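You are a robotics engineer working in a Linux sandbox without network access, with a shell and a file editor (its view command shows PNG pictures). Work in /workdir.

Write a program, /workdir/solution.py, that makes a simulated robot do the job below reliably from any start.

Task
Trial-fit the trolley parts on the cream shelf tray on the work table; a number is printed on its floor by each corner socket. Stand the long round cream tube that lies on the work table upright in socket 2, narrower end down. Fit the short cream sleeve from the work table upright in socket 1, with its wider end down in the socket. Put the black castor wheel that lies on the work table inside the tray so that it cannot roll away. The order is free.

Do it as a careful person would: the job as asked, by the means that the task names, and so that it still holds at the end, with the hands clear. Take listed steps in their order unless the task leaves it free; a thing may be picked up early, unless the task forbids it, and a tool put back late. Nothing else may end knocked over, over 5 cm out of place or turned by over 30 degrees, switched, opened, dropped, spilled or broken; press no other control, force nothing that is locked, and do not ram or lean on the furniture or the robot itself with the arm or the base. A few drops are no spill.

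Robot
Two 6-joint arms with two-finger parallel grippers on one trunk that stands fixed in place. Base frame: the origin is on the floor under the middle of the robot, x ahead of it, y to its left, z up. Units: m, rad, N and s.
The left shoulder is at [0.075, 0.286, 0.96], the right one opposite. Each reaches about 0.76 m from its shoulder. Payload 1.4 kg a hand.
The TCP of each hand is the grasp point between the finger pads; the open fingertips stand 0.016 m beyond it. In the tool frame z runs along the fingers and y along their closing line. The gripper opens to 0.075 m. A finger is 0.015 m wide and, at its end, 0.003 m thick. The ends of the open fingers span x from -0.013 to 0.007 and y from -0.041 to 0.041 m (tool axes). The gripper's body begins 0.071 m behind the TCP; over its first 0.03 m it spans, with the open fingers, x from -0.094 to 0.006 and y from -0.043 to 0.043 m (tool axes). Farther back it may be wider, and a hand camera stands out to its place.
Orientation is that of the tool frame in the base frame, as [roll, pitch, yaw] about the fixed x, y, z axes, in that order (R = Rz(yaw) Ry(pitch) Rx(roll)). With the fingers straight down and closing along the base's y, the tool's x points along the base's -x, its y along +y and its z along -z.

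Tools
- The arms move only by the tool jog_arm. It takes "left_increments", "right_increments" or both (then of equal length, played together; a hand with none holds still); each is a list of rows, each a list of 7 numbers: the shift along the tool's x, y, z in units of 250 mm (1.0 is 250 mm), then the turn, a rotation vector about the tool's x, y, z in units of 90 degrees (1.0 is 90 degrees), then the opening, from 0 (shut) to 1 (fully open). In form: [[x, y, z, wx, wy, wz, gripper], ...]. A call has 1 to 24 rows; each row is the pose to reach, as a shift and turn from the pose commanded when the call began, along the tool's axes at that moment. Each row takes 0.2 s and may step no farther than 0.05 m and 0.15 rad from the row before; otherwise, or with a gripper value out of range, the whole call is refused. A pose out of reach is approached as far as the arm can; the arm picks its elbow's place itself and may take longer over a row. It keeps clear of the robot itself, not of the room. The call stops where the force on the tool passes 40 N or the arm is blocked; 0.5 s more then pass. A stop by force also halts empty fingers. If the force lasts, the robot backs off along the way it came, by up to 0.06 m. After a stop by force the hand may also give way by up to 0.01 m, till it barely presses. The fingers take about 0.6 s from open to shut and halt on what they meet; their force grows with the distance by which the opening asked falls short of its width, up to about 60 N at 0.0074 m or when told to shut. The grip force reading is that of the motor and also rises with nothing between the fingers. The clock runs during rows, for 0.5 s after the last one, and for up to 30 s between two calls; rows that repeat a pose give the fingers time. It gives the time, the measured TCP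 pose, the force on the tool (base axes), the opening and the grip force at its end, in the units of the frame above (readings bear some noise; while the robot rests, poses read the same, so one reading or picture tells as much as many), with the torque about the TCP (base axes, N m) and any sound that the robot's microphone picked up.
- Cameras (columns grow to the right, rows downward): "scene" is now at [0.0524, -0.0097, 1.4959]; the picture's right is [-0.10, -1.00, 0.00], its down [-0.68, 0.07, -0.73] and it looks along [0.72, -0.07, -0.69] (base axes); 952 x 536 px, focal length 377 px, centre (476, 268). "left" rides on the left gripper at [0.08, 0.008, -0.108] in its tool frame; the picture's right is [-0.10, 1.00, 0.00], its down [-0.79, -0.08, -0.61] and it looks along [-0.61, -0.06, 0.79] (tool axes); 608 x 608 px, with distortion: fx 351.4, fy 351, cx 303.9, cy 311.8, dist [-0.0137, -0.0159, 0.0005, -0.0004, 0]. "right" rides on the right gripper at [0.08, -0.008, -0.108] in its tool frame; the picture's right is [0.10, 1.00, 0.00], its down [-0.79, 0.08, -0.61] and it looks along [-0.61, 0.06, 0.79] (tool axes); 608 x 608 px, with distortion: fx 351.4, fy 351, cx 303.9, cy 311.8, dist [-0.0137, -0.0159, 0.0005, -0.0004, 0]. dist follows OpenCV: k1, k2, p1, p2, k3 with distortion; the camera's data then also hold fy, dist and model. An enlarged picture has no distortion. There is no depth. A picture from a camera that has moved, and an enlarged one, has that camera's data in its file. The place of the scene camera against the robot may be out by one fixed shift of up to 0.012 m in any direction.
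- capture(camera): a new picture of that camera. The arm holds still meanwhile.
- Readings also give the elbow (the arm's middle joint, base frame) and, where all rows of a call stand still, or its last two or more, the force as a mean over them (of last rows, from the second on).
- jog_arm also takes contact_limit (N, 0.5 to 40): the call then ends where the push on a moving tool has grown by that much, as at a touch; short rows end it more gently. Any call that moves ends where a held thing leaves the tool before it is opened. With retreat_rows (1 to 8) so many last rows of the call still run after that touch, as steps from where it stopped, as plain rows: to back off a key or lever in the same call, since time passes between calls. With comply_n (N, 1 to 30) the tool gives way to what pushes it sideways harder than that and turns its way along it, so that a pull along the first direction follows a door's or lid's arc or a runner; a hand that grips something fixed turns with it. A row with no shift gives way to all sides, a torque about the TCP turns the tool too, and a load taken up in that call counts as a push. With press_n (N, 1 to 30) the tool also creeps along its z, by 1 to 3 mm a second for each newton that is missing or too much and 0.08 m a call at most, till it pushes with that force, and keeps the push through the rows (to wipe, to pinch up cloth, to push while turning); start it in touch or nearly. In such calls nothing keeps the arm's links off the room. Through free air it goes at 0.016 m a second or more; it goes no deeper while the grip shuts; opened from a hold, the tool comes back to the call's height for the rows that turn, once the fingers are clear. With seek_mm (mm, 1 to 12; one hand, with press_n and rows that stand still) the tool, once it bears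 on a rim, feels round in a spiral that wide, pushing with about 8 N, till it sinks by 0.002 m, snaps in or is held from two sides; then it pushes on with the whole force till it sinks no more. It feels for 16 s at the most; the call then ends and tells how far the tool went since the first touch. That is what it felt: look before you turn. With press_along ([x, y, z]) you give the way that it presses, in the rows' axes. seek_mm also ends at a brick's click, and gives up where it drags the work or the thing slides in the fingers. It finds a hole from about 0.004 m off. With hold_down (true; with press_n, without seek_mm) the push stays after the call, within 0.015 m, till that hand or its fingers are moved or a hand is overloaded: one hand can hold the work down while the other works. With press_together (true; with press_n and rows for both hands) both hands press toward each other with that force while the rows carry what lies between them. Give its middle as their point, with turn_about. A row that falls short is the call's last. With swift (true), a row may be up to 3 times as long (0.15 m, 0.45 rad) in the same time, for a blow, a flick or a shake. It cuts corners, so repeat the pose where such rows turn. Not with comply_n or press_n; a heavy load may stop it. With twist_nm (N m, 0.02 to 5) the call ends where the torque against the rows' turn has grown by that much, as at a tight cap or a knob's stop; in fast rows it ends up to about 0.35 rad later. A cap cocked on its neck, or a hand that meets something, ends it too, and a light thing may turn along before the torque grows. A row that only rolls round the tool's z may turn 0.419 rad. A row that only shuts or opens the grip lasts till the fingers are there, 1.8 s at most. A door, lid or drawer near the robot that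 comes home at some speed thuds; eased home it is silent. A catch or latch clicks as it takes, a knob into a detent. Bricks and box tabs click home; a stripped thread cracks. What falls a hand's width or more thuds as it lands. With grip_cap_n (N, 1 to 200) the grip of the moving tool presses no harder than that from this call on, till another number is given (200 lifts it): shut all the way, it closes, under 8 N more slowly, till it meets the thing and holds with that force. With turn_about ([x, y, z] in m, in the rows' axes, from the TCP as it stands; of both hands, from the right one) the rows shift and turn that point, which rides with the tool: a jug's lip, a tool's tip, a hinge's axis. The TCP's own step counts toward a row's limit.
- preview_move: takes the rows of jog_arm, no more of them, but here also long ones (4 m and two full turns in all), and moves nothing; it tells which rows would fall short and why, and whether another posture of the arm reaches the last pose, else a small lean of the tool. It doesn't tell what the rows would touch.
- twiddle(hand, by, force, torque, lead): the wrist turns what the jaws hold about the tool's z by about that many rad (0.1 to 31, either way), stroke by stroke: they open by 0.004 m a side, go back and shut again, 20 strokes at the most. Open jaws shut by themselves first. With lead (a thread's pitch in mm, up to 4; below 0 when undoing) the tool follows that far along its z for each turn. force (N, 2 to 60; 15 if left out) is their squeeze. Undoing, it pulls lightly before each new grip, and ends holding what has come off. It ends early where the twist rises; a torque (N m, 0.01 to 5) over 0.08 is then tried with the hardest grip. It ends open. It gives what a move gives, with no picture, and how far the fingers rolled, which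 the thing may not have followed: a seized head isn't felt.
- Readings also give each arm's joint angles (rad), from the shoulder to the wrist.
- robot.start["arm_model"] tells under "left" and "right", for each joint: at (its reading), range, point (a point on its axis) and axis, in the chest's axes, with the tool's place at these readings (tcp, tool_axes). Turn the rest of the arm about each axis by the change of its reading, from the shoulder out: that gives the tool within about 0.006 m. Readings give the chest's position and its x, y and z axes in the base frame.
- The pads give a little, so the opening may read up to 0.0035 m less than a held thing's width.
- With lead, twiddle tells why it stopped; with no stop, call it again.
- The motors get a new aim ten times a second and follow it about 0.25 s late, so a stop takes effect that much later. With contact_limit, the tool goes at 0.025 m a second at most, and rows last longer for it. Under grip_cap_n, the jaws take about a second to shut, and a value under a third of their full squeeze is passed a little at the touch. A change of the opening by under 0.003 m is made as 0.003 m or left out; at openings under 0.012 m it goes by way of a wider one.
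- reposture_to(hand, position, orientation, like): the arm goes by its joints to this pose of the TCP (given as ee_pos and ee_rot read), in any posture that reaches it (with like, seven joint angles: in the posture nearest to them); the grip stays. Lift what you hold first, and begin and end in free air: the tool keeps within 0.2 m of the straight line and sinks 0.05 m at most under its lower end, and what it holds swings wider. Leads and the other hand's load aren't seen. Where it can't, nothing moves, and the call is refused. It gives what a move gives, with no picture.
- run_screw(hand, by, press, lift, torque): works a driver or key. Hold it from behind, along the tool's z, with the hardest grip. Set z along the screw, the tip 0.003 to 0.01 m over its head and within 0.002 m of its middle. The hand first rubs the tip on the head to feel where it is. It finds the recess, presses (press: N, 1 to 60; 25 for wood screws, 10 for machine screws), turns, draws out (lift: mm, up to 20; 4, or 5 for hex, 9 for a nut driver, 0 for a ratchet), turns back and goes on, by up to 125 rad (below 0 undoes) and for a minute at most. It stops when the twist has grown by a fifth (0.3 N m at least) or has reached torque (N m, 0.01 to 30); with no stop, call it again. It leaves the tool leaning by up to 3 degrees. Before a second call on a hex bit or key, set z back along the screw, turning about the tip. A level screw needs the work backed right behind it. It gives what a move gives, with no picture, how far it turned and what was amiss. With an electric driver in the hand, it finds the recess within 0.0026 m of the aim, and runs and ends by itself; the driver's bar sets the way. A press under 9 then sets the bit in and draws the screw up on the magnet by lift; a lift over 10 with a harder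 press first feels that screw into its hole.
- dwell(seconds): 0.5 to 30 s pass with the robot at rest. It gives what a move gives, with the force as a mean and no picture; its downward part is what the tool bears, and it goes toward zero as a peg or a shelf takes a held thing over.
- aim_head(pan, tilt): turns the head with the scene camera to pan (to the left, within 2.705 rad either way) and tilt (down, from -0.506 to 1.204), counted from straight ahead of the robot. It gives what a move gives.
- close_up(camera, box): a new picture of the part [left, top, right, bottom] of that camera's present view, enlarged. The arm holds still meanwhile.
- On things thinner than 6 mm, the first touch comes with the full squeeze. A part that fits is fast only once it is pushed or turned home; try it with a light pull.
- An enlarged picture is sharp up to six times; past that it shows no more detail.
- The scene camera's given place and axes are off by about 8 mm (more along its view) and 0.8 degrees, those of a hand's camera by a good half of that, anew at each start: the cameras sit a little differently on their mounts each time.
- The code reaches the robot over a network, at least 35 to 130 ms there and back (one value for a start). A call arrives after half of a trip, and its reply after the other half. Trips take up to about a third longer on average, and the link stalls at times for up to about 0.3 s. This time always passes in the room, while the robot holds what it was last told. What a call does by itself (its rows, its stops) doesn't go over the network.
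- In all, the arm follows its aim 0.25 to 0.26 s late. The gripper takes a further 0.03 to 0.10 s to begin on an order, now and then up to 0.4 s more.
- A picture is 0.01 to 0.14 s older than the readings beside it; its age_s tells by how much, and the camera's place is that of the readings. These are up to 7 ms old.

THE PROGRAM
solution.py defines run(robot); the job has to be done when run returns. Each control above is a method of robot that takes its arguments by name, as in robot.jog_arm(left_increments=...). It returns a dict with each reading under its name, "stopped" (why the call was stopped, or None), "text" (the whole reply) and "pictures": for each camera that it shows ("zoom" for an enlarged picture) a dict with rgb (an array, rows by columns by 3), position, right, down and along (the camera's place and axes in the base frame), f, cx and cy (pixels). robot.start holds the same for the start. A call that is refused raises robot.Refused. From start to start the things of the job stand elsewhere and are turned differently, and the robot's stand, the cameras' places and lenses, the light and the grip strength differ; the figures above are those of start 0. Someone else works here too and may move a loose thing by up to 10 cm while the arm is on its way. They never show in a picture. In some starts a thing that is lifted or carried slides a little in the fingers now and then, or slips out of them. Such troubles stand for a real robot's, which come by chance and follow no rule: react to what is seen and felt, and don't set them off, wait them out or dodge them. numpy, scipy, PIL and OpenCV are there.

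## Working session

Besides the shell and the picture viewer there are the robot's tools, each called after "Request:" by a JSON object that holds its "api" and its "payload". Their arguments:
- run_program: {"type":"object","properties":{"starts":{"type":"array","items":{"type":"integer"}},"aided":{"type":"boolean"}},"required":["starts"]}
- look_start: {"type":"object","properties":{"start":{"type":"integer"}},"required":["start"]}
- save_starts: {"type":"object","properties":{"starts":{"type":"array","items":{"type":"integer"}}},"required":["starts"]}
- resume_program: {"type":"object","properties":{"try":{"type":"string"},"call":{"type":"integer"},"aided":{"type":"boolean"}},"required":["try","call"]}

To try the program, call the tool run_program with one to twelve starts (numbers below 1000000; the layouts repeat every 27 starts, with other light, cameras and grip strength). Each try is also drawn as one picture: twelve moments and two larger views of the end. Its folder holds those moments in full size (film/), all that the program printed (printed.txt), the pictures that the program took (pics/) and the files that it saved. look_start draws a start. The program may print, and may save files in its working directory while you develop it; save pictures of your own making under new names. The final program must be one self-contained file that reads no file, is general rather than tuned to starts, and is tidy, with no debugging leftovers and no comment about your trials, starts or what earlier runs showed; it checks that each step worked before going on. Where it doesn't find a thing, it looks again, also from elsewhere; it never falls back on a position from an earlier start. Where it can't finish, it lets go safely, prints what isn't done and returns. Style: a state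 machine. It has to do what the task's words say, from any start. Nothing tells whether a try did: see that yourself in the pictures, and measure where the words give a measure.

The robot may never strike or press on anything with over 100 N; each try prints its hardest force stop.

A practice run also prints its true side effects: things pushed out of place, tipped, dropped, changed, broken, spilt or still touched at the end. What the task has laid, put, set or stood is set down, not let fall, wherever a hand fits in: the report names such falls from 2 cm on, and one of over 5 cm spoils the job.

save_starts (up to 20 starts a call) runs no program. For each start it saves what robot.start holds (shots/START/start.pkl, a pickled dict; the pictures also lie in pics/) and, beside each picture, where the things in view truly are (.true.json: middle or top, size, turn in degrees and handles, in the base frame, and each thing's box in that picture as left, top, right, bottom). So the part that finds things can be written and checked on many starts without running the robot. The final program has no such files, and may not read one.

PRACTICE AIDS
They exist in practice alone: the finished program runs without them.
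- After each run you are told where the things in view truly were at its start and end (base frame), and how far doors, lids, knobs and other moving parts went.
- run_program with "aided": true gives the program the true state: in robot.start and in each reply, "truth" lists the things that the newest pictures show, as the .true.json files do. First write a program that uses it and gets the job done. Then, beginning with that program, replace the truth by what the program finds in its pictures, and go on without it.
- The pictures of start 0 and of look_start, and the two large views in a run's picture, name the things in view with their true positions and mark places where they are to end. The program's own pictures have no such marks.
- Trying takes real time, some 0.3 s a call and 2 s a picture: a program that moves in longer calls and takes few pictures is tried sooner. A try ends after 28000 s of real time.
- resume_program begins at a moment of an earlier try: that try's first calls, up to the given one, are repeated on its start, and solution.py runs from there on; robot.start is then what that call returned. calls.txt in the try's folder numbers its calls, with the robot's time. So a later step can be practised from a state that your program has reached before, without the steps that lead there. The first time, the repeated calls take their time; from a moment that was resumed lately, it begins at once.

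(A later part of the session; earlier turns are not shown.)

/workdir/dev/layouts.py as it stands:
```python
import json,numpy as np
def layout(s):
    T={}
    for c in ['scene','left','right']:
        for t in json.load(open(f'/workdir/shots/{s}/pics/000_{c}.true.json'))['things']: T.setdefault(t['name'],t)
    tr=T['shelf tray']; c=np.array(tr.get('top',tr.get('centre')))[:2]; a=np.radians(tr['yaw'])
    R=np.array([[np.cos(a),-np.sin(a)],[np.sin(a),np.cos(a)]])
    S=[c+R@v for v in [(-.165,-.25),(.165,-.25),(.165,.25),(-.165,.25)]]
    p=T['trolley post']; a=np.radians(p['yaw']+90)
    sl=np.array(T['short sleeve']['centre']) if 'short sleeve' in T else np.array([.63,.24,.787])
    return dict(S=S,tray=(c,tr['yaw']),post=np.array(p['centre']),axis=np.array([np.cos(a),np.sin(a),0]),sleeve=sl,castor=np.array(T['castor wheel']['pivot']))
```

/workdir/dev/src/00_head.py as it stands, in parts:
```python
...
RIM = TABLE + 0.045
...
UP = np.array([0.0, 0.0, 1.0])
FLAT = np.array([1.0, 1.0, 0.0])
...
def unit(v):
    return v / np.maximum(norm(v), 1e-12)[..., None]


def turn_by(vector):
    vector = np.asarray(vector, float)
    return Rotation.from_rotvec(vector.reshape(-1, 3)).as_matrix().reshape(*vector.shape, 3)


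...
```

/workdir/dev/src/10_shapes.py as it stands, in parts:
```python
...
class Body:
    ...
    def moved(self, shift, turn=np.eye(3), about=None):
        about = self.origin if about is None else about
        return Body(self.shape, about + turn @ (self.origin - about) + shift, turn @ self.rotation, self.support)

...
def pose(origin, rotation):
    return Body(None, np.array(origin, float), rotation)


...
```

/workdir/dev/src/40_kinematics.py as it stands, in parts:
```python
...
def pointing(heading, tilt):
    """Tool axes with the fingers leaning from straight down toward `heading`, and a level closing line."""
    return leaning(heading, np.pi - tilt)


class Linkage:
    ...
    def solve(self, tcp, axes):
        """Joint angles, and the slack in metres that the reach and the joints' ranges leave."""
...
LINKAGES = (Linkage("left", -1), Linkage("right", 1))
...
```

```bash
cd /workdir/dev && cat src/70_job.py devtail.py ed.py build.sh; ls
```

```text
# ---------------------------------------------------------------- the job

ORDER = (CASTOR, SLEEVE, POST)
HEAD_POSES = ((0.0, 0.92), (0.45, 1.05), (-0.45, 1.05), (0.0, 1.15))
HOVER = 0.009  # a tube is lined up at this height over its socket
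PUSHES = (8, 12, 16, 20, 25, 30)
TRAY_TOLERANCE = 0.03
MAX_ROUNDS = 36


class State(Enum):
    SURVEY = auto()
    CHOOSE = auto()
    SLIDE_TRAY = auto()
    PICK = auto()
    CARRY_TO_SOCKET = auto()
    LINE_UP = auto()
    ENTER = auto()
    PUSH_HOME = auto()
    SET_DOWN = auto()
    RELEASE = auto()
    RECOVER = auto()
    FINISH = auto()
    END = auto()


class Job:
    """The state machine. Each state is a method that returns the next state."""

    def __init__(self, robot):
        self.robot = robot
        self.arms = [Arm(robot, linkage) for linkage in LINKAGES]
        self.surveyor = Surveyor(robot)
        self.arm = self.scene = self.move = self.socket = self.tray_shift = self.troubled = None
        self.expected = {}  # where each part was last seen or put
        self.placed = set()  # the parts that were set down at their goals or pushed home
        self.failed_grasps = []
        self.pulled = np.zeros(3)  # how far the robot has shifted the tray
        self.rounds = self.entries = 0

    def run(self):
        state = State.SURVEY
        while state is not State.END:
            log("==", state.name)  #DBG
            try:
                state = getattr(self, state.name.lower())()
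            except (Trouble, self.robot.Refused) as trouble:
                print(f"{state.name.lower()}: {trouble}")
                log("TROUBLE", trouble)  #DBG
                self.troubled = state
                self.rounds += 1
                state = State.RECOVER if self.rounds < MAX_ROUNDS + 6 else State.FINISH

    def obstacles(self, shape=None):
        if not self.scene:
            return [Body(Tray(), np.array([0.6, 0.0, RIM]), np.eye(3))]
        return [self.scene.tray] + [body for key, body in self.expected.items() if key is not shape]

    def is_done(self, shape):
        part = self.scene.parts.get(shape)
        if not part or shape not in self.placed:
            return False
        if shape is CASTOR:
            return Tray().outline(self.scene.tray.local(part.origin)) < -0.02 and part.origin[2] < FLOOR + 0.04
        off = part.origin - self.scene.socket(SOCKET_NUMBER[shape]).origin
        return norm(off[:2]) < 0.012 and off[2] < -0.008 and part.lean < 0.15

    def survey(self):
        """Swing the arms aside and find everything, from further head poses if need be."""
        self.rounds += 1
        for arm in self.arms:
            if norm(arm.reading.origin - arm.linkage.rest.origin) > 0.05:
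                self.arm = arm
                arm.travel(arm.linkage.rest, self.obstacles())
        found, scene = {}, None
        for pan, tilt in HEAD_POSES:
            scene = self.surveyor.survey(pan, tilt, self.expected) or scene
            found = {**scene.parts, **found} if scene else found
            if len(found) == len(ORDER):
                break
        if not scene:
            return State.FINISH
        drift = (scene.tray.origin - self.scene.tray.origin) if self.scene else np.zeros(3)
        if self.tray_shift is not None or norm(drift) < 0.025:
            self.pulled += drift
        self.scene, self.tray_shift = replace(scene, parts=found), None
        self.expected = {**{shape: self.expected[shape] for shape in self.placed}, **found}
        report(self)  #DBG
        return State.CHOOSE

    def choose(self):
        """Take the next part that can be moved, sliding the tray first where a socket is out of reach."""
        if self.rounds > MAX_ROUNDS:
            return State.FINISH
        planner = Planner(self.scene, self.failed_grasps)
        waiting = [shape for shape in ORDER if shape in self.scene.parts and not self.is_done(shape)]
        for shape in waiting:
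            if shape is not CASTOR:
                reachable = planner.can_fit(shape, planner.NEED)
                if not reachable or (shape is POST and norm(self.pulled) > TRAY_TOLERANCE):
                    shift = next(planner.tray_shifts([shape], self.pulled), None)
                    if shift is not None and (not reachable or norm(shift) > 0.02):
                        self.tray_shift = shift
                        return State.SLIDE_TRAY
            self.move = planner.next_move(shape)
            if self.move:
                self.arm = self.arms[self.move.arm]
                log("move", shape.name, self.arm.name, GRASPS[shape][self.move.grasp].round(2), mm(self.move.target.origin), self.move.fits)  #DBG
                return State.PICK
        if norm(self.pulled) > TRAY_TOLERANCE:
            shift = next(planner.tray_shifts([], self.pulled), None)
            if shift is not None and norm(shift) > 0.01:
                self.tray_shift = shift
                return State.SLIDE_TRAY
        return State.FINISH

    def slide_tray(self):
        """Pinch a wall of the tray and slide it over the table."""
        planner = Planner(self.scene)
        grip = planner.tray_grip(self.tray_shift)
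        if not grip:
            return State.FINISH
        arm = self.arm = self.arms[grip[0]]
        pinch = grip[1]
        log("tray", arm.name, mm(self.tray_shift), mm(pinch.origin))  #DBG
        arm.opening = 0.055
        arm.travel(pinch.moved(0.06 * UP), self.obstacles())
        arm.settle(pinch.moved(0.03 * UP))
        arm.settle(pinch)
        arm.set_opening(0.0)
        log("  pinched", arm.width, mm(arm.tool.origin - pinch.origin))  #DBG
        if not 0.01 < arm.width < 0.026:
            raise Trouble("the fingers missed the tray's wall")
        goal, way = arm.tool.moved(self.tray_shift), unit(self.tray_shift)
        for _ in range(6):
            left = (goal.origin - arm.tool.origin) @ way
            log("  left", mm(goal.origin - arm.tool.origin), arm.readings[arm.name + "_contact_force"])  #DBG
            if left < 0.003:
                break
            arm.glide(goal, 0.005)
        arm.set_opening(0.055)
        arm.shift(0.07 * UP)
        self.expected = {shape: body.moved(self.tray_shift * planner.rides(body)) for shape, body in self.expected.items()}
        return State.SURVEY

    def pick(self):
        """Close in on the part under the hand's camera, grip it and lift it."""
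        arm, shape, tray = self.arm, self.move.part.shape, self.scene.tray
        surveyed = part = self.scene.parts[shape]
        grasp = self.move.hold_at_part.carried_by(self.move.part)
        self.placed.discard(shape)
        self.failed_grasps.append(grasp)
        lowest = grasp.world(FINGER_BALLS[:2, :3])[:, 2].min() - 0.005
        grasp = grasp.moved(max(ground_under(tray, grasp.origin) + 0.003 - lowest, 0) * UP)

        def aim(standoff):
            return grasp.moved(part.origin - surveyed.origin - standoff * grasp.axis)

        arm.opening = grasp_gap(shape)
        arm.travel(aim(APPROACH), self.obstacles())
        standoff, reach = APPROACH, 0.04
        for _ in range(9):
            part = arm.sight(arm.look(), part, reach, [tray.moved(part.origin - surveyed.origin)])
            if not part or norm(part.origin - surveyed.origin) > 0.05:
                raise Trouble(f"the {shape.name} isn't where it was seen")
            off, reach = aim(standoff).inside(arm.tool), 0.015
            log("  off", standoff, mm(off.origin), deg(turn_vector(off.rotation)))  #DBG
            if standoff == 0 and norm(off.origin) < 0.003 and norm(turn_vector(off.rotation)) < 0.04:
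                break
            if norm(off.origin[:2]) < 0.004 + 0.2 * standoff:
                standoff = 0.035 if standoff > 0.035 else 0
            arm.settle(aim(standoff))
        if standoff > 0 or norm(off.origin) > 0.008:
            raise Trouble(f"the hand doesn't get to the {shape.name}")
        error = part.origin - surveyed.origin
        before = self.move.part.moved(error).inside(arm.tool)
        arm.set_opening(0.0)
        if not 2 * shape.radius - 0.011 < arm.width < 2 * shape.radius + 0.007:
            raise Trouble(f"the fingers missed the {shape.name}")
        arm.held = before.moved(-before.world(self.move.hold_at_part.origin)[1] * np.eye(3)[1])
        arm.height_error = error[2]
        self.expected.pop(shape)
        arm.shift(LIFT * UP)
        self.failed_grasps.pop()
        if shape is not CASTOR:
            arm.check_held(arm.look())
        return State.CARRY_TO_SOCKET if self.move.fits else State.SET_DOWN

    def over_socket(self, height, back=0.0):
        tool = self.arm.pose_for(seated(self.arm.held.shape, self.socket, -height), self.move.hold_at_target)
        return tool.moved(-back * unit(tool.axis * FLAT))

    def measure(self, reach):
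        """See the tube and its socket in one picture. Returns the tube's foot from the socket's mouth, and its lean."""
        arm, view = self.arm, self.arm.look()
        shape = arm.held.shape
        close = arm.look_closely(view, self.socket.origin + HOVER / 2 * UP) if reach < 0.02 else None
        if not arm.check_held(view, [self.socket], close):
            raise Trouble(f"the {shape.name} can't be made out in the fingers")
        socket = arm.sight(view, self.socket, reach, close=close)
        if not socket or norm(socket.origin - self.scene.socket(SOCKET_NUMBER[shape]).origin) > 0.05:
            raise Trouble("the socket isn't where it was seen")
        self.socket = socket
        part = arm.held.carried_by(arm.tool)
        out = unit((socket.origin - arm.linkage.base) * FLAT)  #DBG
        log("  miss rtz", mm(np.array([out, np.cross(UP, out), UP]) @ (part.origin - socket.origin)), deg(np.cross(UP, part.axis)), "skew", deg(turn_vector(arm.skew)), arm.readings[arm.name + "_contact_force"])  #DBG
        return part.origin - socket.origin, part.lean

    def carry_to_socket(self):
        """Bring the tube upright before its socket and find that with the hand's camera."""
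        arm, shape = self.arm, self.arm.held.shape
        self.socket, self.entries = self.scene.socket(SOCKET_NUMBER[shape]), 0
        self.check_hold()
        spots = [self.over_socket(height, back) for height in (0.032, 0.042) for back in (0, 0.025, 0.05)]
        log("  spots", [round(arm.share_in_view(self.socket, tool)) for tool in spots])  #DBG
        spot = max(spots, key=lambda tool: arm.share_in_view(self.socket, tool))
        arm.travel(spot.moved(0.018 * UP), self.obstacles(shape))
        arm.settle(spot, 0.006)
        self.measure(0.04)
        return State.LINE_UP

    def check_hold(self):
        """The tube may have slid in the fingers, so that the hand couldn't take it all the way in."""
        arm, shape = self.arm, self.arm.held.shape
        socket = self.scene.socket(SOCKET_NUMBER[shape])
        tool = arm.pose_for(seated(shape, socket), self.move.hold_at_target)
        slack = arm.linkage.solve(tool.origin, tool.rotation)[1]
        room = hand_room(tool.origin, tool.rotation, arm.width, self.obstacles(shape))
        log("  hold", mm([slack, room]), mm(tool.origin - socket.origin))  #DBG
        if slack < 0.004 or room < -0.003 or tool.origin[2] > RIM + 0.06:
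            raise Trouble(f"the {shape.name} doesn't sit right in the fingers")

    def line_up(self):
        """Correct the tube's place over the socket until it is well within the mouth."""
        arm = self.arm
        target = self.over_socket(HOVER + 0.005)
        for attempt in range(10):
            arm.come_down(target)
            miss, lean = self.measure(0.012)
            if norm(miss[:2]) < 0.0007 + 0.0001 * attempt and miss[2] < HOVER + 0.006 and lean < 0.04:
                break
            target = self.over_socket(HOVER) if lean > 0.015 and attempt % 2 == 0 else arm.tool.moved(HOVER * UP - miss)
        self.check_hold()
        return State.ENTER

    def enter(self):
        """Lower the tube into the socket; if it stays on the rim, lift it and line it up anew."""
        arm = self.arm
        height = arm.held.carried_by(arm.tool).origin[2] - self.socket.origin[2]
        depth = arm.lower(height + SNUG_DEPTH + 0.001, 0.018)[0] - height
        log("  entered", mm([depth]), arm.readings[arm.name + "_contact_force"])  #DBG
        if depth > 0.011:
            return State.PUSH_HOME
        self.entries += 1
        if self.entries > 4:
            raise Trouble(f"the {arm.held.shape.name} doesn't go into its socket")
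        arm.shift((depth + 0.025) * UP)
        return State.LINE_UP

    def push_home(self):
        """Push the tube down, harder each time, until it is seen at the bottom of the socket."""
        arm = self.arm
        arm.depth_in(self.socket)  #DBG
        for force in PUSHES:
            before = arm.tool  #DBG
            arm.press(force)
            log("  pushed", force, mm(arm.tool.origin - before.origin), deg(turn_vector(arm.tool.rotation @ before.rotation.T)), arm.readings[arm.name + "_contact_force"])  #DBG
            depth = arm.depth_in(self.socket)
            if depth is not None and depth > SOCKET_DEPTH - 0.0015:
                break
        self.placed.add(arm.held.shape)
        return State.RELEASE

    def set_down(self):
        """Lower the part until the ground has taken it."""
        arm, shape = self.arm, self.arm.held.shape
        target = self.move.target.moved(arm.height_error * UP)
        arm.travel(arm.pose_for(target, self.move.hold_at_target).moved(LIFT * UP), self.obstacles(shape))
        if shape is not CASTOR:
            arm.check_held(arm.look())
        down = arm.pose_for(target, self.move.hold_at_target)
        arm.settle(down.moved(0.02 * UP))
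        _, lag = arm.lower(arm.tool.origin[2] - down.origin[2] + 0.008, 0.009)
        arm.shift(lag * UP)
        log("  down", mm(arm.tool.origin - down.origin), arm.readings[arm.name + "_contact_force"])  #DBG
        if shape is CASTOR:
            self.placed.add(shape)
        return State.RELEASE

    def release(self):
        arm = self.arm
        shape, arm.held = arm.held.shape, None
        self.expected[shape] = self.move.target
        arm.look()  #DBG
        log("  release", shape.name, true_of(shape))  #DBG
        arm.set_opening(grasp_gap(shape))
        arm.look()  #DBG
        log("  released", true_of(shape))  #DBG
        arm.shift(-APPROACH * arm.tool.axis)
        return State.SURVEY

    def recover(self):
        """Set down what is still held; else open the hand and take it up out of the way."""
        arm = self.arm
        if not arm.held:
            arm.skew = np.eye(3)
            arm.set_opening(max(arm.opening, 0.06))
            if arm.tool.origin[2] < RIM + 0.08:
                arm.shift(0.05 * (UP - arm.tool.axis))
            return State.SURVEY
        if self.troubled in (State.SET_DOWN, State.RECOVER):
            arm.lower(arm.tool.origin[2] - TABLE, 0.02)
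            return State.RELEASE
        arm.shift(0.05 * UP)
        aside = Planner(self.scene).put_aside(self.move)
        self.move = aside or replace(self.move, target=self.move.part, hold_at_target=self.move.hold_at_part)
        return State.SET_DOWN

    def finish(self):
        if not self.scene:
            print("Not done: the tray wasn't found.")
            return State.END
        undone = [shape.name for shape in ORDER if not self.is_done(shape)]
        print(f"Not done: {', '.join(undone)}." if undone else "All three parts are in place.")
        return State.END


def run(robot):
    Job(robot).run()


import time as _time, os as _os, traceback as _tb
_T={'truth':{}, 'n':0, 'calls':0,'t':0}
def mm(v): return (np.asarray(v)*1000).round(1).tolist()
def deg(v): return np.degrees(v).round(1).tolist()
def log(*a,lvl=1):
    with open('log.txt','a') as f: print(f"[{_T['calls']}]"+('' if lvl==1 else '.'),*a,file=f)
def true_of(shape):
    t=_T['truth'].get({CASTOR:'castor wheel',SLEEVE:'short sleeve',POST:'trolley post'}[shape],{})
    return t.get('pivot',t.get('centre')),t.get('tilt',t.get('axis'))
def true_depth(shape):
    c,t=true_of(shape)
    return c and (round((RIM-c[2]+(0.17 if shape is POST else 0.0265))*1000,1),t,_T['truth'].get('shelf tray socket number %d'%SOCKET_NUMBER[shape],{}).get('top'))
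def snap(view,bodies,blockers=()):
    im=cv2.resize(view.rgb[...,::-1].astype(np.uint8),None,fx=1.5,fy=1.5,interpolation=cv2.INTER_CUBIC)
    for b in bodies:
        if b:
            for p in visible_edges(view,b,blockers)[1]:
                cv2.circle(im,tuple(int(v) for v in np.round(((p+.5)*1.5-.5)*8)),6,(0,0,255),-1,cv2.LINE_AA,3)
    _os.makedirs('snap',exist_ok=True); _T['n']+=1
    cv2.imwrite(f"snap/{_T['calls']:03d}_{_T['n']%10}.jpg",im)
def report(job):
    sc=job.scene; T=_T['truth']
    log('tray',mm(sc.tray.origin),round(np.degrees(np.arctan2(sc.tray.rotation[1,0],sc.tray.rotation[0,0])),1),round(sc.tray.quality,2),sc.corners,'pulled',mm(job.pulled),'true',T.get('shelf tray',{}).get('top'))
    for sh,nm in ((CASTOR,'castor wheel'),(SLEEVE,'short sleeve'),(POST,'trolley post')):
        b=sc.parts.get(sh); t=T.get(nm,{})
        if not b: log('  ',nm,'NOT FOUND',t); continue
        c=b.world(sh.spine).mean(0); tc=t.get('pivot',t.get('centre'))
        log('  ',nm,mm(c),'q',round(b.quality,2),'lean',deg(b.lean),'head',deg(b.heading),'err',tc and mm(c-tc),t.get('tilt'),'DONE' if job.is_done(sh) else '', mm(b.origin-sc.socket(SOCKET_NUMBER[sh]).origin) if sh is not CASTOR else '')
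class _R:
    def __init__(s,r): s._r=r; s.start=r.start; s.Refused=r.Refused
    def __getattr__(s,n):
        f=getattr(s._r,n)
        def g(**k):
            r=f(**k); _T['calls']+=1
            for t in r.get('truth',[]) or []: _T['truth'][t['name']]=t
            if r.get('stopped'): log('TEXT',r['text'][:600])
            return r
        return g
_run=run
def run(robot):
    try: _run(_R(robot))
    except Exception: print(_tb.format_exc()[-900:])
def sub(f,a,b):
    f='/workdir/dev/src/'+f; s=open(f).read(); assert s.count(a)==1,(f,s.count(a),a); open(f,'w').write(s.replace(a,b))
def block(f,a,b,new):
    f='/workdir/dev/src/'+f; s=open(f).read(); i=s.index(a); j=s.index(b,i+1) if b else len(s); open(f,'w').write(s[:i]+new+s[j:])
#!/bin/bash
# build.sh [final]
cd /workdir/dev
if [ "$1" = final ]; then cat src/*.py | grep -v '#DBG' > ../solution.py; else cat src/*.py devtail.py > ../solution.py; fi
python -m py_compile ../solution.py && wc -l ../solution.py
build.sh
cal.py
cal2.py
dbg.py
devtail.py
ed.py
feas.py
kin.py
layouts.py
src
src_v1
t1.py
t2.py
t3.py
t4.py
t5.py
t6.py
x1.py
x2.py
x3.py
x4.py
x5.py
x6.py
x7.py
x8.py
xlib.py
```

```bash
cd /workdir/dev && cat x8.py; ls ../runs | tail -8; for r in $(ls -d ../runs/* | tail -3); do echo $r; grep -v '\]\.' $r/log.txt | tail -40 | cut -c1-230; done
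```

```text
ORDER_X=(SLEEVE,POST)
_choose=Job.choose
def _done(self,shape): return shape not in ORDER_X or _isdone(self,shape)
_isdone=Job.is_done; Job.is_done=_done
def line_up(self):
    arm=self.arm
    out=unit((self.socket.origin-arm.linkage.base)*FLAT); tan=np.cross(UP,out)
    def aim(lean,r=-2.5,t=0):
        foot=self.socket.origin+HOVER*UP
        return self.over_socket(HOVER).moved((r*out+t*tan)/1000,turn_by(np.radians(lean)*tan),foot)
    arm.come_down(self.over_socket(HOVER+0.008)); self.measure(0.012)
    L=[(4,1.3),(0,1.3),(4,-1.3),(0,-1.3),(4,2),(0,2),(4,-2),(0,-2),(4,0)]
    for k,(lean,t) in enumerate(L):
        for i in range(5):
            arm.come_down(aim(lean,t=t)); miss,_=self.measure(0.012)
            if abs(miss@tan*1000-t)<0.4 and i: break
        arm.come_down(aim(lean,t=t),HOVER+(0.018 if arm.held.shape is SLEEVE or k==len(L)-1 else 0.012))
        d=arm.held.carried_by(arm.tool).origin-self.socket.origin
        log('TRY',lean,t,'was',round(miss@tan*1000,1),'end rtz',mm([d@out,d@tan,d[2]]),true_depth(arm.held.shape))
        if k==len(L)-1: break
        arm.follow([arm.as_read(arm.tool.moved(h*UP)) for h in np.arange(1,8)*0.008])
    return State.PUSH_HOME if d[2]<-0.008 else State.ENTER
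Job.line_up=line_up
def push_home(self):
    arm=self.arm
    arm.depth_in(self.socket)
    for force in (8,11,14,17,20,24):
        before=arm.tool
        try: arm.press(force)
        except Trouble as t: log('blocked')
        log("  pushed", force, mm(arm.tool.origin - before.origin))
        depth=arm.depth_in(self.socket)
        if depth and depth>0.0198: break
    self.placed.add(arm.held.shape)
    return State.RELEASE
Job.push_home=push_home

MAX_ROUNDS=5
016_start2
016_start22
017_start2
018_start2
019_start2
019_start22
020_start29
020_start49
../runs/019_start22
[278]   miss rtz [4.0, -0.9, 16.9] [0.5, -0.7, 0.0] skew [-0.1, 3.7, 2.2] [0.5, 0.6, 1.9]
[281]   held (0.87, [56.1, 0.4, 27.9], [0.0, 0.1, -0.0]) 0.0341
[281]   sight Tray (0.78, [0.1, -0.9, 0.5], [-0.0, 0.0, 0.0])
[281]   miss rtz [0.8, -0.6, 9.5] [-0.3, 0.2, 0.0] skew [-0.1, 3.8, 2.2] [-0.6, 0.8, 2.4]
[282] TRY -1 -1.5 end rtz [13.7, -2.7, -0.1] (0.0, 4, [0.345, -0.036, 0.785])
[286]   held (0.87, [56.1, 0.4, 27.9], [-0.0, -0.1, 0.1]) 0.0341
[286]   sight Tray (0.78, [-0.2, 1.9, 0.6], [-0.0, 0.1, 0.1])
[286]   miss rtz [4.9, -2.7, 17.8] [0.2, -0.8, 0.0] skew [-0.1, 3.7, 2.2] [0.3, -1.2, 2.0]
[289]   held (0.87, [56.1, 0.4, 27.9], [-0.0, -0.2, 0.0]) 0.0341
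[289]   sight Tray (0.8, [0.1, -0.8, 0.3], [-0.0, -0.1, 0.0])
[289]   miss rtz [1.0, 1.0, 7.9] [0.2, -0.2, 0.0] skew [-0.1, 3.8, 2.2] [0.5, 0.5, 1.5]
[290] TRY -1 0 end rtz [0.9, 1.4, -15.7] (15.0, 1, [0.345, -0.036, 0.785])
[290] == PUSH_HOME
[292]   held (0.62, [56.2, 0.4, 27.8], [0.0, 0.4, -0.1]) 0.0341
[292]   depth 0.61 [-0.2, -0.9, 15.0] radial 0.2 by readings [-1.2, -1.0, 15.8] true (15.0, 1, [0.345, -0.036, 0.785])
[293]   pushed 8 [-0.3, 0.2, -0.7]
[295]   held (0.64, [56.3, 0.4, 27.4], [-0.0, 0.1, 0.1]) 0.0341
[295]   depth 0.73 [-0.1, -0.8, 15.5] radial 0.1 by readings [-1.3, -1.4, 16.5] true (16.0, 0, [0.345, -0.035, 0.785])
[296]   pushed 11 [-0.5, 0.3, -1.2]
[298]   held (0.6, [56.5, 0.4, 27.3], [-0.0, 0.2, 0.0]) 0.0341
[298]   depth 0.81 [-0.2, -0.4, 16.8] radial 0.2 by readings [-1.5, -1.9, 17.8] true (17.0, 0, [0.345, -0.035, 0.785])
[299]   pushed 14 [1.5, -0.3, -3.4]
[301]   held (0.35, [56.8, 0.4, 27.0], [-0.1, -0.4, 0.1]) 0.0341
[301]   depth 0.73 [-0.5, -0.3, 20.5] radial 0.5 by readings [-2.3, -0.5, 21.2] true (20.0, 0, [0.346, -0.035, 0.785])
[302]   pushed 17 [1.7, 3.5, -0.2]
[304]   held (0.34, [57.3, 0.4, 25.8], [-0.1, 0.6, 0.2]) 0.0341
[304]   depth 0.82 [-0.4, 0.0, 20.8] radial 0.4 by readings [-7.2, -0.7, 21.6] true (20.0, 0, [0.349, -0.032, 0.785])
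[305]   pushed 20 [0.9, 0.7, 0.0]
[307]   held (0.34, [57.3, 0.5, 25.8], [-0.1, 0.6, 0.3]) 0.0341
[307]   depth 0.86 [-1.7, -0.3, 20.5] radial 1.7 by readings [-8.3, -0.3, 21.6] true (20.0, 0, [0.35, -0.031, 0.785])
[307] == RELEASE
[308]   release long tube ([0.35, -0.031, 0.955], 0)
[310]   released ([0.35, -0.031, 0.955], 0)
[311] == SURVEY
[330] tray [622.9, 113.7, 805.0] -95.8 0.74 {1: 0, 2: 1, 3: 2, 4: 3} pulled [-0.6, 0.8, 0.0] true [0.615, 0.108, 0.771]
[330]    castor wheel [426.6, -347.1, 791.9] q 0.68 lean 27.3 head 32.2 err [8.6, 7.9, 2.9] None DONE 
[330]    short sleeve [389.6, 302.0, 812.7] q 0.75 lean 1.3 head 38.8 err [6.6, 5.0, 1.7] 0 DONE [-1.6, -1.4, -19.3]
[330]    trolley post [358.1, -25.4, 950.5] q 0.83 lean 1.1 head -8.2 err [8.1, 5.6, -4.5] 0 DONE [-2.7, 0.4, -24.4]
[330] == CHOOSE
[330] == FINISH
../runs/020_start29
[270]   miss rtz [-0.5, 2.6, 10.5] [-0.6, 3.7, 0.0] skew [-0.4, -0.7, 1.0] [-0.4, -1.2, 0.9]
[273]   held (0.86, [58.0, 0.3, 25.1], [-0.0, 0.2, 0.0]) 0.0338
[273]   sight Tray (0.83, [0.1, 0.3, 0.3], [0.0, 0.1, -0.0])
[273]   miss rtz [-3.3, 1.8, 7.9] [-0.8, 4.0, 0.0] skew [-0.4, -0.5, 1.1] [-1.8, 0.2, 2.1]
[276]   held (0.83, [58.1, 0.3, 25.1], [-0.0, 0.6, 0.0]) 0.0338
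[276]   sight Tray (0.84, [-0.5, -1.4, -0.2], [-0.0, 0.2, 0.0])
[276]   miss rtz [-3.2, 1.6, 6.2] [-0.8, 4.5, 0.0] skew [-0.4, -0.5, 1.0] [6.5, 1.0, 0.6]
[277] TRY 4 1.3 was 1.6 end rtz [-1.1, 1.7, -9.0] (9.0, 4, [0.765, -0.207, 0.785])
[281]   held (0.83, [58.1, 0.1, 25.1], [-0.0, 0.0, 0.0]) 0.0338
[281]   sight Tray (0.18, [2.6, 17.7, 3.9], [0.0, 0.2, -0.0])
[281] TROUBLE the socket isn't where it was seen
[281] == RECOVER
[282] == SET_DOWN
[286]   held (0.89, [58.0, -0.0, 25.2], [0.0, 0.3, -0.1]) 0.0338
[292]   down [2.8, 0.1, -0.2] [-0.8, -0.1, 4.3]
[292] == RELEASE
[293]   release long tube ([0.286, -0.108, 0.777], 90)
[295]   released ([0.298, -0.108, 0.777], 90)
[296] == SURVEY
[310] tray [622.1, 62.7, 805.0] -7.4 0.82 {1: 0, 2: 1, 3: 2, 4: 3} pulled [-50.4, 2.4, 0.0] true [0.63, 0.062, 0.771]
[310]    castor wheel [266.1, -406.4, 788.3] q 0.72 lean 26.2 head 34.7 err [-1.9, -1.4, -0.7] None DONE 
[310]    short sleeve [424.7, -163.4, 813.8] q 0.76 lean 1.5 head -19.5 err [-7.3, 0.6, 1.8] 0 DONE [-2.3, 0.9, -18.2]
[310]    trolley post [276.3, -109.2, 776.9] q 0.87 lean 89.8 head 90.1 err [-5.7, -1.2, -1.1] 90  [-477.0, -72.8, -28.6]
[310] == CHOOSE
[310] == SLIDE_TRAY
[310] tray left [20.7, 1.5, -0.0] [443.8, 35.4, 798.0]
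[317]   pinched 0.0173 [-0.4, -0.2, 0.7]
[317]   left [20.7, 1.5, -0.0] [-0.6, 1.8, 3.0]
[318]   left [13.0, 0.6, -0.3] [-6.4, 2.6, 3.8]
[319]   left [8.4, -0.5, -0.1] [-4.9, -0.3, 4.2]
[320]   left [4.7, -1.9, -0.3] [-2.7, -1.3, 6.3]
[321]   left [3.9, -1.9, -0.3] [-1.0, -2.8, 7.3]
[322]   left [0.6, -1.5, -0.2] [0.1, -4.0, 8.1]
[324] == SURVEY
[339] tray [643.1, 58.6, 805.0] -8.4 0.81 {1: 0, 2: 1, 3: 2, 4: 3} pulled [-29.4, -1.8, 0.0] true [0.651, 0.057, 0.771]
[339]    castor wheel [266.2, -406.4, 788.3] q 0.72 lean 26.1 head 34.6 err [-1.8, -1.4, -0.7] None DONE 
[339]    short sleeve [441.9, -164.0, 813.5] q 0.79 lean 1.5 head -25.3 err [-7.1, 1.0, 1.5] 0 DONE [-2.2, 0.9, -18.5]
[339]    trolley post [276.3, -109.1, 777.0] q 0.88 lean 89.8 head 90.1 err [-5.7, -1.1, -1.0] 90  [-493.1, -66.3, -28.6]
[339] == CHOOSE
[339] == FINISH
../runs/020_start49
[324]   miss rtz [6.4, -3.7, 17.0] [-0.5, -1.1, 0.0] skew [-0.3, 3.5, 3.2] [-0.7, 0.5, 1.2]
[327]   held (0.81, [63.1, -0.1, 24.6], [-0.0, -0.2, 0.0]) 0.0338
[327]   sight Tray (0.85, [0.1, 0.0, 0.6], [0.0, 0.1, -0.0])
[327]   miss rtz [-2.2, -1.8, 9.3] [0.1, -0.0, 0.0] skew [-0.3, 3.5, 3.3] [0.4, -0.6, 2.3]
[328] TRY 0 -2 was -1.8 end rtz [6.5, -2.5, -0.6] (0.0, 2, [0.435, -0.148, 0.785])
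[332]   held (0.8, [63.2, -0.0, 24.6], [-0.1, -0.2, 0.3]) 0.0338
[332]   sight Tray (0.86, [-0.4, 1.0, 1.5], [-0.0, 0.1, 0.0])
[332]   miss rtz [1.5, -4.2, 17.4] [-1.2, 3.2, 0.0] skew [-0.3, 3.5, 3.3] [1.1, -0.2, 1.3]
[335]   held (0.8, [63.1, -0.0, 24.5], [-0.0, -0.4, 0.0]) 0.0338
[335]   sight Tray (0.88, [-0.1, 0.2, 0.5], [0.0, -0.0, -0.1])
[335]   miss rtz [-2.6, -0.4, 9.1] [-1.6, 3.7, 0.0] skew [-0.3, 3.6, 3.3] [0.1, -0.4, 2.1]
[338]   held (0.75, [63.1, 0.0, 24.8], [-0.1, -0.2, 0.2]) 0.0338
[338]   sight Tray (0.85, [0.0, 0.1, 0.1], [-0.0, 0.1, 0.0])
[338]   miss rtz [-3.3, -0.2, 8.9] [-1.8, 3.7, 0.0] skew [-0.3, 3.6, 3.3] [-0.6, 0.3, 1.7]
[339] TRY 4 0 was -0.3 end rtz [0.0, -0.1, -15.9] (16.0, 4, [0.435, -0.148, 0.785])
[339] == PUSH_HOME
[341]   held (0.66, [62.5, 0.1, 25.3], [-0.1, -1.2, 0.3]) 0.0338
[341]   depth 0.86 [-0.6, 0.3, 15.0] radial 0.6 by readings [-0.9, 0.4, 15.9] true (16.0, 4, [0.435, -0.148, 0.785])
[342]   pushed 8 [0.3, 0.5, -0.9]
[344]   held (0.66, [63.1, 0.0, 24.8], [-0.0, -0.4, 0.1]) 0.0338
[344]   depth 0.86 [-0.5, 0.2, 15.8] radial 0.5 by readings [-2.5, 0.5, 16.8] true (16.0, 3, [0.436, -0.147, 0.785])
[345]   pushed 11 [0.3, 0.2, -1.9]
[347]   held (0.6, [62.4, -0.2, 26.8], [-0.0, -1.6, 0.1]) 0.0338
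[347]   depth 0.88 [-0.4, -0.0, 17.9] radial 0.4 by readings [-5.2, 1.2, 18.8] true (18.0, 0, [0.439, -0.145, 0.785])
[348]   pushed 14 [1.5, 0.6, -2.1]
[350]   held (0.44, [67.4, -0.5, 25.0], [0.0, 4.2, -0.1]) 0.0338
[350]   depth 0.81 [-0.8, -0.0, 19.6] radial 0.8 by readings [-7.1, 1.9, 20.9] true (20.0, 0, [0.441, -0.145, 0.785])
[351]   pushed 17 [1.0, 0.6, -0.3]
[353]   held (0.43, [66.2, -0.4, 24.3], [0.0, 4.4, -0.0]) 0.0338
[353]   depth 0.9 [-1.3, 0.0, 19.9] radial 1.3 by readings [-8.7, 2.3, 21.3] true (20.0, 0, [0.442, -0.144, 0.785])
[353] == RELEASE
[354]   release long tube ([0.442, -0.144, 0.955], 0)
[356]   released ([0.442, -0.144, 0.955], 0)
[357] == SURVEY
[388] tray [689.3, 27.1, 805.0] -89.0 0.74 {1: 0, 2: 1, 3: 2, 4: 3} pulled [11.4, -6.6, 0.0] true [0.689, 0.025, 0.771]
[388]    castor wheel [418.0, -350.8, 792.3] q 0.65 lean 27.3 head 30.0 err [0.0, 4.2, 3.3] None DONE 
[388]    short sleeve [434.6, 186.9, 813.6] q 0.74 lean 1.7 head 23.2 err [-2.4, 0.9, 2.6] 0 DONE [-2.7, -1.3, -18.4]
[388]    trolley post [440.9, -141.7, 956.6] q 0.72 lean 0.2 head 162.0 err [-1.1, 2.3, 1.6] 0 DONE [-0.8, 0.3, -18.4]
[388] == CHOOSE
[388] == FINISH
```

```bash
cd /workdir/runs/020_start29 && grep -n 'CARRY_TO_SOCKET' log.txt | head; awk '/CARRY_TO_SOCKET/{c++} c==1' log.txt | head -60 | cut -c1-200 | grep -v 'held\|sight'
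```

```text
34:[27] == CARRY_TO_SOCKET
347:[257] == CARRY_TO_SOCKET
[27] == CARRY_TO_SOCKET
[27]   hold [33.3, 23.0] [-4.1, 4.2, 33.9]
[27]   spots [157, 133, 86, 160, 156, 126]
[28].    jog 24 [107.1, -126.3, 40.0] miss [1.3, 2.0, 8.3] [-5.1, 1.8, -0.9]
[29].    jog 24 [22.9, -170.5, 9.5] miss [2.9, 1.0, 11.6] [0.2, 0.3, -0.1]
[30].    jog 24 [-70.8, -151.3, -15.9] miss [8.7, 7.8, 12.4] [-1.7, 2.3, 0.6]
[31].    jog 4 [-8.7, -7.8, -30.4] miss [-1.8, 1.9, -13.3] [-3.3, 2.9, -1.7]
[32].    jog 3 [1.8, -1.9, 13.3] miss [1.1, -1.3, 8.4] [-2.9, 3.2, -0.3]
[33].    jog 2 [-1.1, 1.3, -8.4] miss [-1.1, 0.6, -6.8] [-1.7, 1.7, -1.6]
[34]   miss rtz [-10.0, -1.5, 29.0] [3.7, 1.8, -0.0] skew [-1.7, -0.1, 1.6] [-1.7, 1.7, -1.6]
[34] == LINE_UP
[35].    jog 13 [6.1, -2.9, -12.3] miss [-1.6, -1.5, -1.1] [4.1, -4.9, 0.1]
[37]   miss rtz [0.1, -4.5, 15.6] [0.3, 0.0, -0.0] skew [-1.8, 0.3, 1.7] [4.1, -4.9, 0.1]
[38].    jog 13 [5.0, 3.3, -6.4] miss [-1.3, -1.5, 43.9] [-2.8, 2.3, -0.2]
[40]   miss rtz [0.9, -1.3, 54.4] [1.0, 1.5, -0.0] skew [-1.6, 0.1, 1.6] [-2.8, 2.3, -0.2]
[41].    jog 11 [0.8, 2.5, -45.4] miss [-0.8, -2.3, 45.5] [-2.6, 2.0, 0.2]
[43]   miss rtz [0.8, -1.3, 54.3] [1.2, 1.6, -0.0] skew [-1.6, 0.2, 1.6] [-2.6, 2.0, 0.2]
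[44].    jog 11 [0.8, 2.5, -45.2] miss [-2.0, -0.8, 42.5] [-3.2, 2.9, 0.0]
[46]   miss rtz [-1.8, -1.0, 51.8] [1.5, 1.9, -0.0] skew [-1.6, 0.2, 1.5] [-3.2, 2.9, 0.0]
[47].    jog 11 [2.0, 0.7, -42.7] miss [-1.5, -1.0, 43.6] [-3.7, 1.6, 0.8]
[49]   miss rtz [-1.2, -0.8, 53.0] [1.7, 1.7, -0.0] skew [-1.6, 0.1, 1.5] [-3.7, 1.6, 0.8]
[50].    jog 11 [1.6, 1.2, -43.9] miss [-1.7, -0.4, 42.0] [-2.4, 1.6, 0.3]
[52]   miss rtz [-2.0, -0.4, 51.0] [1.8, 1.8, -0.0] skew [-1.6, 0.1, 1.5] [-2.4, 1.6, 0.3]
[53].    jog 16 [1.7, 0.4, -69.0] miss [-4.5, 3.8, 56.1] [-0.9, 1.7, -1.1]
[53] TRY 4 1.3 was -0.4 end rtz [-8.7, 0.4, 38.0] (-37.5, 3, [0.492, -0.174, 0.785])
[54].    jog 7 [0.0, 0.0, 56.0] miss [-0.8, 0.9, -50.0] [-1.2, 1.6, -0.2]
[55].    jog 12 [2.8, -1.9, -35.3] miss [0.1, 0.2, 3.4] [2.9, -3.6, 0.6]
[57]   miss rtz [-4.3, 2.1, 11.4] [0.2, 0.1, -0.0] skew [-1.7, 0.4, 1.6] [2.9, -3.6, 0.6]
[58].    jog 14 [0.5, -1.6, -2.4] miss [1.1, 0.1, 4.2] [2.2, -2.0, 0.6]
[60]   miss rtz [-1.7, 2.5, 13.4] [-0.1, -0.4, 0.0] skew [-1.7, 0.4, 1.7] [2.2, -2.0, 0.6]
[61].    jog 13 [-1.0, -0.3, -4.3] miss [1.0, -0.5, 5.5] [0.8, -0.8, 2.6]
[63]   miss rtz [-0.7, 2.2, 14.7] [-0.3, -0.5, 0.0] skew [-1.8, 0.2, 1.7] [0.8, -0.8, 2.6]
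[64].    jog 13 [-1.4, 0.4, -5.7] miss [-0.7, 0.8, -2.4] [1.2, -2.7, 0.9]
[66]   miss rtz [-4.1, 2.0, 6.6] [0.1, 0.1, -0.0] skew [-1.7, 0.1, 1.7] [1.2, -2.7, 0.9]
[67].    jog 14 [0.4, -1.6, 2.3] miss [1.6, -0.5, 3.1] [5.6, -4.5, 1.6]
[69]   miss rtz [-0.9, 2.5, 11.3] [-0.0, -0.1, 0.0] skew [-1.6, 0.5, 1.6] [5.6, -4.5, 1.6]
```

```bash
cd /workdir/runs/020_start29 && head -3 calls.txt | cut -c1-400; sed -n '100,130p' calls.txt | cut -c1-260
```

```text
1 5.6 s jog_arm
2 11.0 s jog_arm
3 13.8 s jog_arm
100 127.2 s close_up
101 130.6 s jog_arm
102 130.6 s capture
103 130.7 s close_up
104 135.4 s jog_arm
105 137.3 s jog_arm
106 138.3 s jog_arm
107 138.3 s capture
108 138.4 s close_up
109 139.8 s jog_arm
110 139.8 s capture
111 139.9 s close_up
112 141.3 s jog_arm
113 141.3 s capture
114 141.4 s close_up
115 142.8 s jog_arm
116 142.8 s capture
117 142.9 s close_up
118 143.8 s jog_arm
119 144.6 s jog_arm
120 147.4 s jog_arm
121 147.4 s capture
122 147.5 s close_up
123 151.1 s jog_arm
124 151.2 s capture
125 151.2 s close_up
126 154.6 s jog_arm
127 154.7 s capture
128 154.8 s close_up
129 158.3 s jog_arm
130 158.4 s capture
```

```bash
cd /workdir/runs/020_start29 && sed -n '30,60p' calls.txt | grep -v 'capture\|close' | tr '\n' ';'; echo; grep -n '^move\|\] move' log.txt | head -3; cd /workdir/dev; cat t4.py | head -50
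```

```text
30 65.9 s jog_arm;31 67.3 s jog_arm;32 68.4 s jog_arm;33 69.4 s jog_arm;35 72.9 s jog_arm;38 74.4 s jog_arm;41 75.5 s jog_arm;44 76.5 s jog_arm;47 77.7 s jog_arm;50 78.9 s jog_arm;53 80.4 s jog_arm;54 81.4 s jog_arm;55 84.3 s jog_arm;58 88.0 s jog_arm;
17:[15] move short sleeve left [0.05 0.01 0.79 0.   1.  ] [485.9, -173.9, 785.0] True
331:[246] move long tube right [0.06 0.   1.22 0.   1.  ] [759.9, -205.3, 785.0] True
from dbg import *
from layouts import layout
def scene_of(s):
    L=layout(s); tray=Body(Tray(),np.append(L['tray'][0],RIM),Rz(np.radians(L['tray'][1])))
    h=np.arctan2(L['axis'][1],L['axis'][0]); sl=L['sleeve'] if s not in (0,23) else {0:[.63,.24],23:[.697,.377]}[s]
    parts={POST:Body(POST,L['post']-.17*L['axis'],leaning(h,np.pi/2)),SLEEVE:Body(SLEEVE,np.array([*sl[:2],TABLE]),np.eye(3)),CASTOR:Body(CASTOR,L['castor'],leaning(h+1.17,0.52))}
    # table edge: 0.15 in front of the castor
    n=np.array([np.cos(h+.593),np.sin(h+.593)])
    bare=((GRID-L['castor'][:2])@n>-0.15)&(GRID[...,0]>0.17)
    return Scene(tray,{1:0,2:1,3:2,4:3},parts,bare)
if __name__=='__main__':
  for s in map(int,sys.argv[1:]):
    sc=scene_of(s); pulled=np.zeros(3); out=[]; t0=time.time()
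    for shape in (CASTOR,SLEEVE,POST):
        P=Planner(sc)
        if shape is not CASTOR and not P.can_fit(shape,P.NEED):
            sh=next(P.tray_shifts([shape],pulled),None)
            if sh is None: out.append('NOSHIFT'); continue
            g=P.tray_grip(sh); out.append(f'TRAY{sh[:2].round(2)}{"LR"[g[0]] if g else "NOGRIP"}'); pulled+=sh
            for k,b in sc.parts.items():
                if P.rides(b): sc.parts[k]=b.moved(sh)
            sc.tray=sc.tray.moved(sh)
        for n in range(4):
            m=Planner(sc).next_move(shape)
            if m is None: out.append(shape.name[:2]+' NONE'); break
            G=GRASPS[shape][m.grasp]; a=m.hold_at_part.carried_by(m.part); b=m.hold_at_target.carried_by(m.target); L=LINKAGES[m.arm]
            ob=sc.others(shape); r1=route(L,L.rest,a.moved(-APPROACH*a.axis),.07,ob+[m.part]); r2=route(L,a.moved(LIFT*UP),b.moved(.05*UP if m.fits else LIFT*UP),.035,ob,m.part.inside(a)); r3=route(L,b.moved(-APPROACH*b.axis),L.rest,.06,ob+[m.target])
            out.append(f'{shape.name[:2]}:{"LR"[m.arm]}{G[0]*1000:.0f}/{np.degrees(G[2]):.0f}'+('' if m.fits else f'>{m.target.origin[:2].round(2)}{np.degrees(m.target.heading):.0f}{"T" if m.target.origin[2]-rest_height(shape,m.target.lean)>.765 else ""}')+'('+','.join(str(len(r)) if r else 'XXX' for r in (r1,r2,r3))+')')
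            sc.parts[shape]=m.target
            if m.fits or (shape is CASTOR and P.rides(m.target)): break
    print(s,' '.join(out).replace('0.','.'),f'{time.time()-t0:.0f}s',flush=True)
```

```bash
cd /workdir/dev && cat > /tmp/r1.py <<'E'
import sys; sys.path.insert(0,'/workdir/dev')
from dbg import *
L=LINKAGES[0]
sock=np.array([.4859,-.1739,RIM]); out=unit((sock-L.base)*FLAT); tan=np.cross(UP,out)
tcp=sock+np.array([-4.1,4.2,33.9])/1000
for spin in (-45,-60):
  ax=pointing(np.radians(spin),np.radians(45))
  t=pose(tcp,ax); skew=turn_by(np.radians([-1.7,.1,1.6]))
  print('seat',L.solve(t.origin,t.rotation))
  for h,lean in ((54,1.7),(44,3),(49,4),(57,0),(9,4)):
    u=t.moved((h+20)/1000*UP); u=u.moved(0,turn_by(np.radians(lean)*tan),sock+h/1000*UP)
    j,s=L.solve(u.origin,u.rotation@skew.T); print(h,lean,j.round(2),round(s*1000,1))
E
python /tmp/r1.py
```

```text
seat (array([0.8476, 1.0318, 1.0011, 0.3243, 1.6148, 0.044 ]), np.float64(0.036896252634193716))
54 1.7 [0.84 1.05 0.66 0.67 1.58 0.06] 11.5
44 3 [0.84 1.1  0.59 0.72 1.58 0.06] 8.0
49 4 [0.84 1.19 0.39 0.85 1.58 0.06] 1.4
57 0 [0.84 0.98 0.79 0.58 1.58 0.06] 19.1
9 4 [0.84 1.12 0.68 0.63 1.58 0.06] 12.3
seat (array([ 0.8064,  1.0459,  0.9712,  0.3538,  1.4014, -0.1719]), np.float64(0.034081598087876586))
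54 1.7 [ 0.8   1.1   0.56  0.75  1.37 -0.15] 6.4
44 3 [ 0.8   1.17  0.45  0.81  1.37 -0.15] 2.9
49 4 [ 0.8   1.26  0.24  0.94  1.37 -0.15] -3.7
57 0 [ 0.8   1.02  0.71  0.64  1.36 -0.15] 14.0
9 4 [ 0.8   1.17  0.57  0.7   1.37 -0.15] 7.1
```

```bash
cd /workdir/dev && cat dbg.py | head -20; (python t4.py $(seq 0 13) > /tmp/p_a.txt &  python t4.py $(seq 14 26) > /tmp/p_b.txt; wait); cat /tmp/p_a.txt /tmp/p_b.txt
```

```text
import json,glob,cv2,numpy as np,pickle,sys,time
exec(''.join(l for f in sorted(glob.glob('/workdir/dev/src/*.py')) for l in open(f) if '#DBG' not in l))
def loadpic(f):
    if not f.startswith('/'): f='/workdir/runs/'+f
    f=f.replace('.png','')
    d=json.load(open(f+'.json')); d['rgb']=cv2.imread(f+'.png')[...,::-1]; return d
def V(f): return View(loadpic(f))
def draw(view,bodies,blockers=(),scale=2,pad=15,size=None):
    allp=[visible_edges(view,b,blockers) for b in bodies if b is not None]
    P=np.vstack([a[1] for a in allp]+[np.zeros((0,2))])
    if len(P)==0: P=np.array([[0,0],view.size])
    lo=np.maximum(P.min(0)-pad,0).astype(int); hi=np.minimum(P.max(0)+pad,view.size).astype(int)
    if size: scale=size/max(hi-lo)
    im=cv2.resize(view.rgb[lo[1]:hi[1],lo[0]:hi[0],::-1].astype(np.uint8),None,fx=scale,fy=scale,interpolation=cv2.INTER_CUBIC)
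    for a in allp:
        for p,n,s in zip(a[1],a[2],a[3]):
            q=(p-lo+0.5)*scale-0.5
            cv2.circle(im,tuple(int(v) for v in np.round(q*8)),8,(0,0,255) if s==0 else (255,0,0),-1,cv2.LINE_AA,3)
    return im
def sheet(ims,out,cols=4,labels=None):
0 ca:R0/30>[ .56 -.1 ]0T(56,29,61) sh:L47/45(57,29,60) lo:R150/120>[ .46 -.31]-90(66,33,59) lo:R64/66(58,79,80) 1s
1 ca:R0/30>[.5 . ]0T(50,35,64) sh:L47/35(60,32,60) lo:R150/120>[ .39 -.21]-75(61,20,64) lo:R64/66(54,61,71) 1s
2 ca:R0/30>[ .6 -.1]0T(46,55,65) sh:L47/45(59,62,73) TRAY[-.05  .01]L lo:R64/70(51,41,67) 0s
3 ca:R0/30>[ .56 -.07]0T(45,46,63) sh:L47/35(62,37,54) lo:R150/105>[ .36 -.31]-90(48,25,49) lo:R64/66(45,61,77) 2s
4 ca:R0/45>[.6 . ]0T(50,48,66) sh:L47/35(57,35,55) lo:R150/120>[ .39 -.21]-75(59,19,64) lo:R64/66(54,50,72) 1s
5 ca:R0/30>[.5  .07]0T(50,41,70) sh:L47/35(49,24,51) lo:R150/120>[ .46 -.24]-90(63,23,63) lo:R64/66(58,69,75) 1s
6 ca:R0/45>[.6 . ]0T(50,44,72) sh:L47/45(55,35,58) lo:R150/120>[ .5  -.24]-90(69,29,67) lo:R64/66(63,63,71) 1s
7 ca:R0/15>[ .43 -.03]0T(47,50,62) TRAY[-.08 -.  ]L sh:R47/54(79,15,64) lo:R150/120>[.25 .11]0T(48,60,85) lo:L64/70(64,43,66) 2s
8 ca:R0/45>[ .6  -.03]0T(48,70,74) sh:L47/45(60,59,69) TRAY[-.06  .01]L lo:R64/70(51,42,68) 0s
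9 ca:R0/30>[ .6 -.1]0T(46,54,65) TRAY[-.06 -.01]L sh:L47/54(72,64,66) lo:R64/70(51,57,79) 0s
10 ca:R0/15>[ .5  -.17]0T(47,44,55) TRAY[-.03  .  ]R sh:L47/54(59,67,66) lo:R64/70(49,70,80) 0s
11 ca:R0/45>[.56 .04]0T(48,48,68) sh:L47/35(51,29,48) lo:R150/120>[ .39 -.28]-90(56,24,60) lo:R64/66(48,62,80) 2s
12 ca:R0/30>[.53 .04]0T(51,54,70) sh:L47/35(67,62,61) lo:R64/70(56,43,70) 0s
13 ca:R0/15>[ .43 -.03]0T(52,45,62) TRAY[-.09 -.  ]L sh:L47/35>[.5  .11]0T(49,20,57) sh:R47/54(79,36,65) lo:R150/120>[.25 .11]0T(61,55,85) lo:L64/70(64,38,66) 3s
14 ca:R0/15>[ .39 -.1 ]0(60,30,56) ca:L0/30>[.6  .14]0T(68,24,62) sh:L47/45(50,24,52) lo:R150/120>[ .46 -.17]-75(66,18,68) lo:R64/66(65,62,73) 2s
15 ca:R0/30>[.5  .07]0T(51,38,70) sh:L47/35(52,18,47) lo:R150/120>[ .46 -.17]-75(66,18,68) lo:R64/66(65,68,76) 1s
16 ca:R0/30>[.39 .14]0T(53,38,72) TRAY[-.09  .01]L sh:L47/54(55,52,69) lo:L80/120>[.29 .28]-15T(74,54,58) lo:L64/70(53,34,66) 2s
17 ca:R0/15>[ .5  -.21]0T(46,43,53) TRAY[-.04  .  ]R sh:L47/54(64,60,64) lo:R150/120>[ .29 -.45]-90(41,21,46) lo:R64/70(38,82,85) 2s
18 ca:R0/15>[.39 .  ]0T(49,43,62) TRAY[-.03  .  ]L sh:L47/35>[.5  .11]0T(50,20,57) sh:R47/54(73,32,64) TRAY[-.02  .  ]L lo:R150/120>[.29 .11]0T(56,58,86) lo:L150/105>[.29 .32]75(60,36,46) lo:L64/70(42,56,70) 4s
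19 ca:R0/15>[.39 .  ]0T(52,45,62) TRAY[-.06  .  ]L sh:L47/35>[.5  .11]0T(50,19,57) sh:R47/54(71,30,65) lo:R150/120>[.29 .11]0T(61,59,86) lo:L150/105>[.29 .32]75(60,36,46) lo:L64/70(42,52,67) 4s
20 ca:R0/30>[.53 .  ]0T(50,38,66) sh:L47/35(48,25,60) lo:R150/120>[ .46 -.24]-90(63,23,63) lo:R64/66(58,77,83) 1s
21 ca:R0/15>[ .53 -.21]0T(47,43,57) TRAY[-.02  .  ]R sh:L47/54(62,68,64) lo:R64/70(49,67,81) 0s
22 ca:R0/30>[ .53 -.03]0T(50,34,62) sh:L47/35(50,31,55) lo:R150/120>[ .46 -.24]-90(63,23,63) lo:R64/66(58,77,83) 1s
23 ca:R0/30>[.53 .  ]0T(56,32,66) sh:L47/45(58,56,67) lo:R150/120>[ .5  -.24]-90(69,29,67) lo:R64/66(63,70,70) 1s
24 ca:R0/45>[.43 .21]0T(66,37,78) TRAY[-.07 -.05]L sh:L47/54(42,94,60) lo:L80/132>[.32 .25]45T(87,55,71) lo:L64/70(50,39,56) 1s
25 ca:R0/30>[.53 .04]0T(50,42,70) sh:L47/45(52,37,61) lo:R150/120>[ .46 -.24]-90(63,23,63) lo:R64/66(58,68,73) 1s
26 ca:R0/15>[.36 .07]0T(51,40,69) TRAY[-.01  .  ]L sh:L47/35>[.43 .18]0T(68,41,56) sh:R47/54(78,35,66) TRAY[-.02  .  ]L lo:L80/132>[.29 .46]90(85,73,58) lo:L64/70(38,58,69) 3s
```

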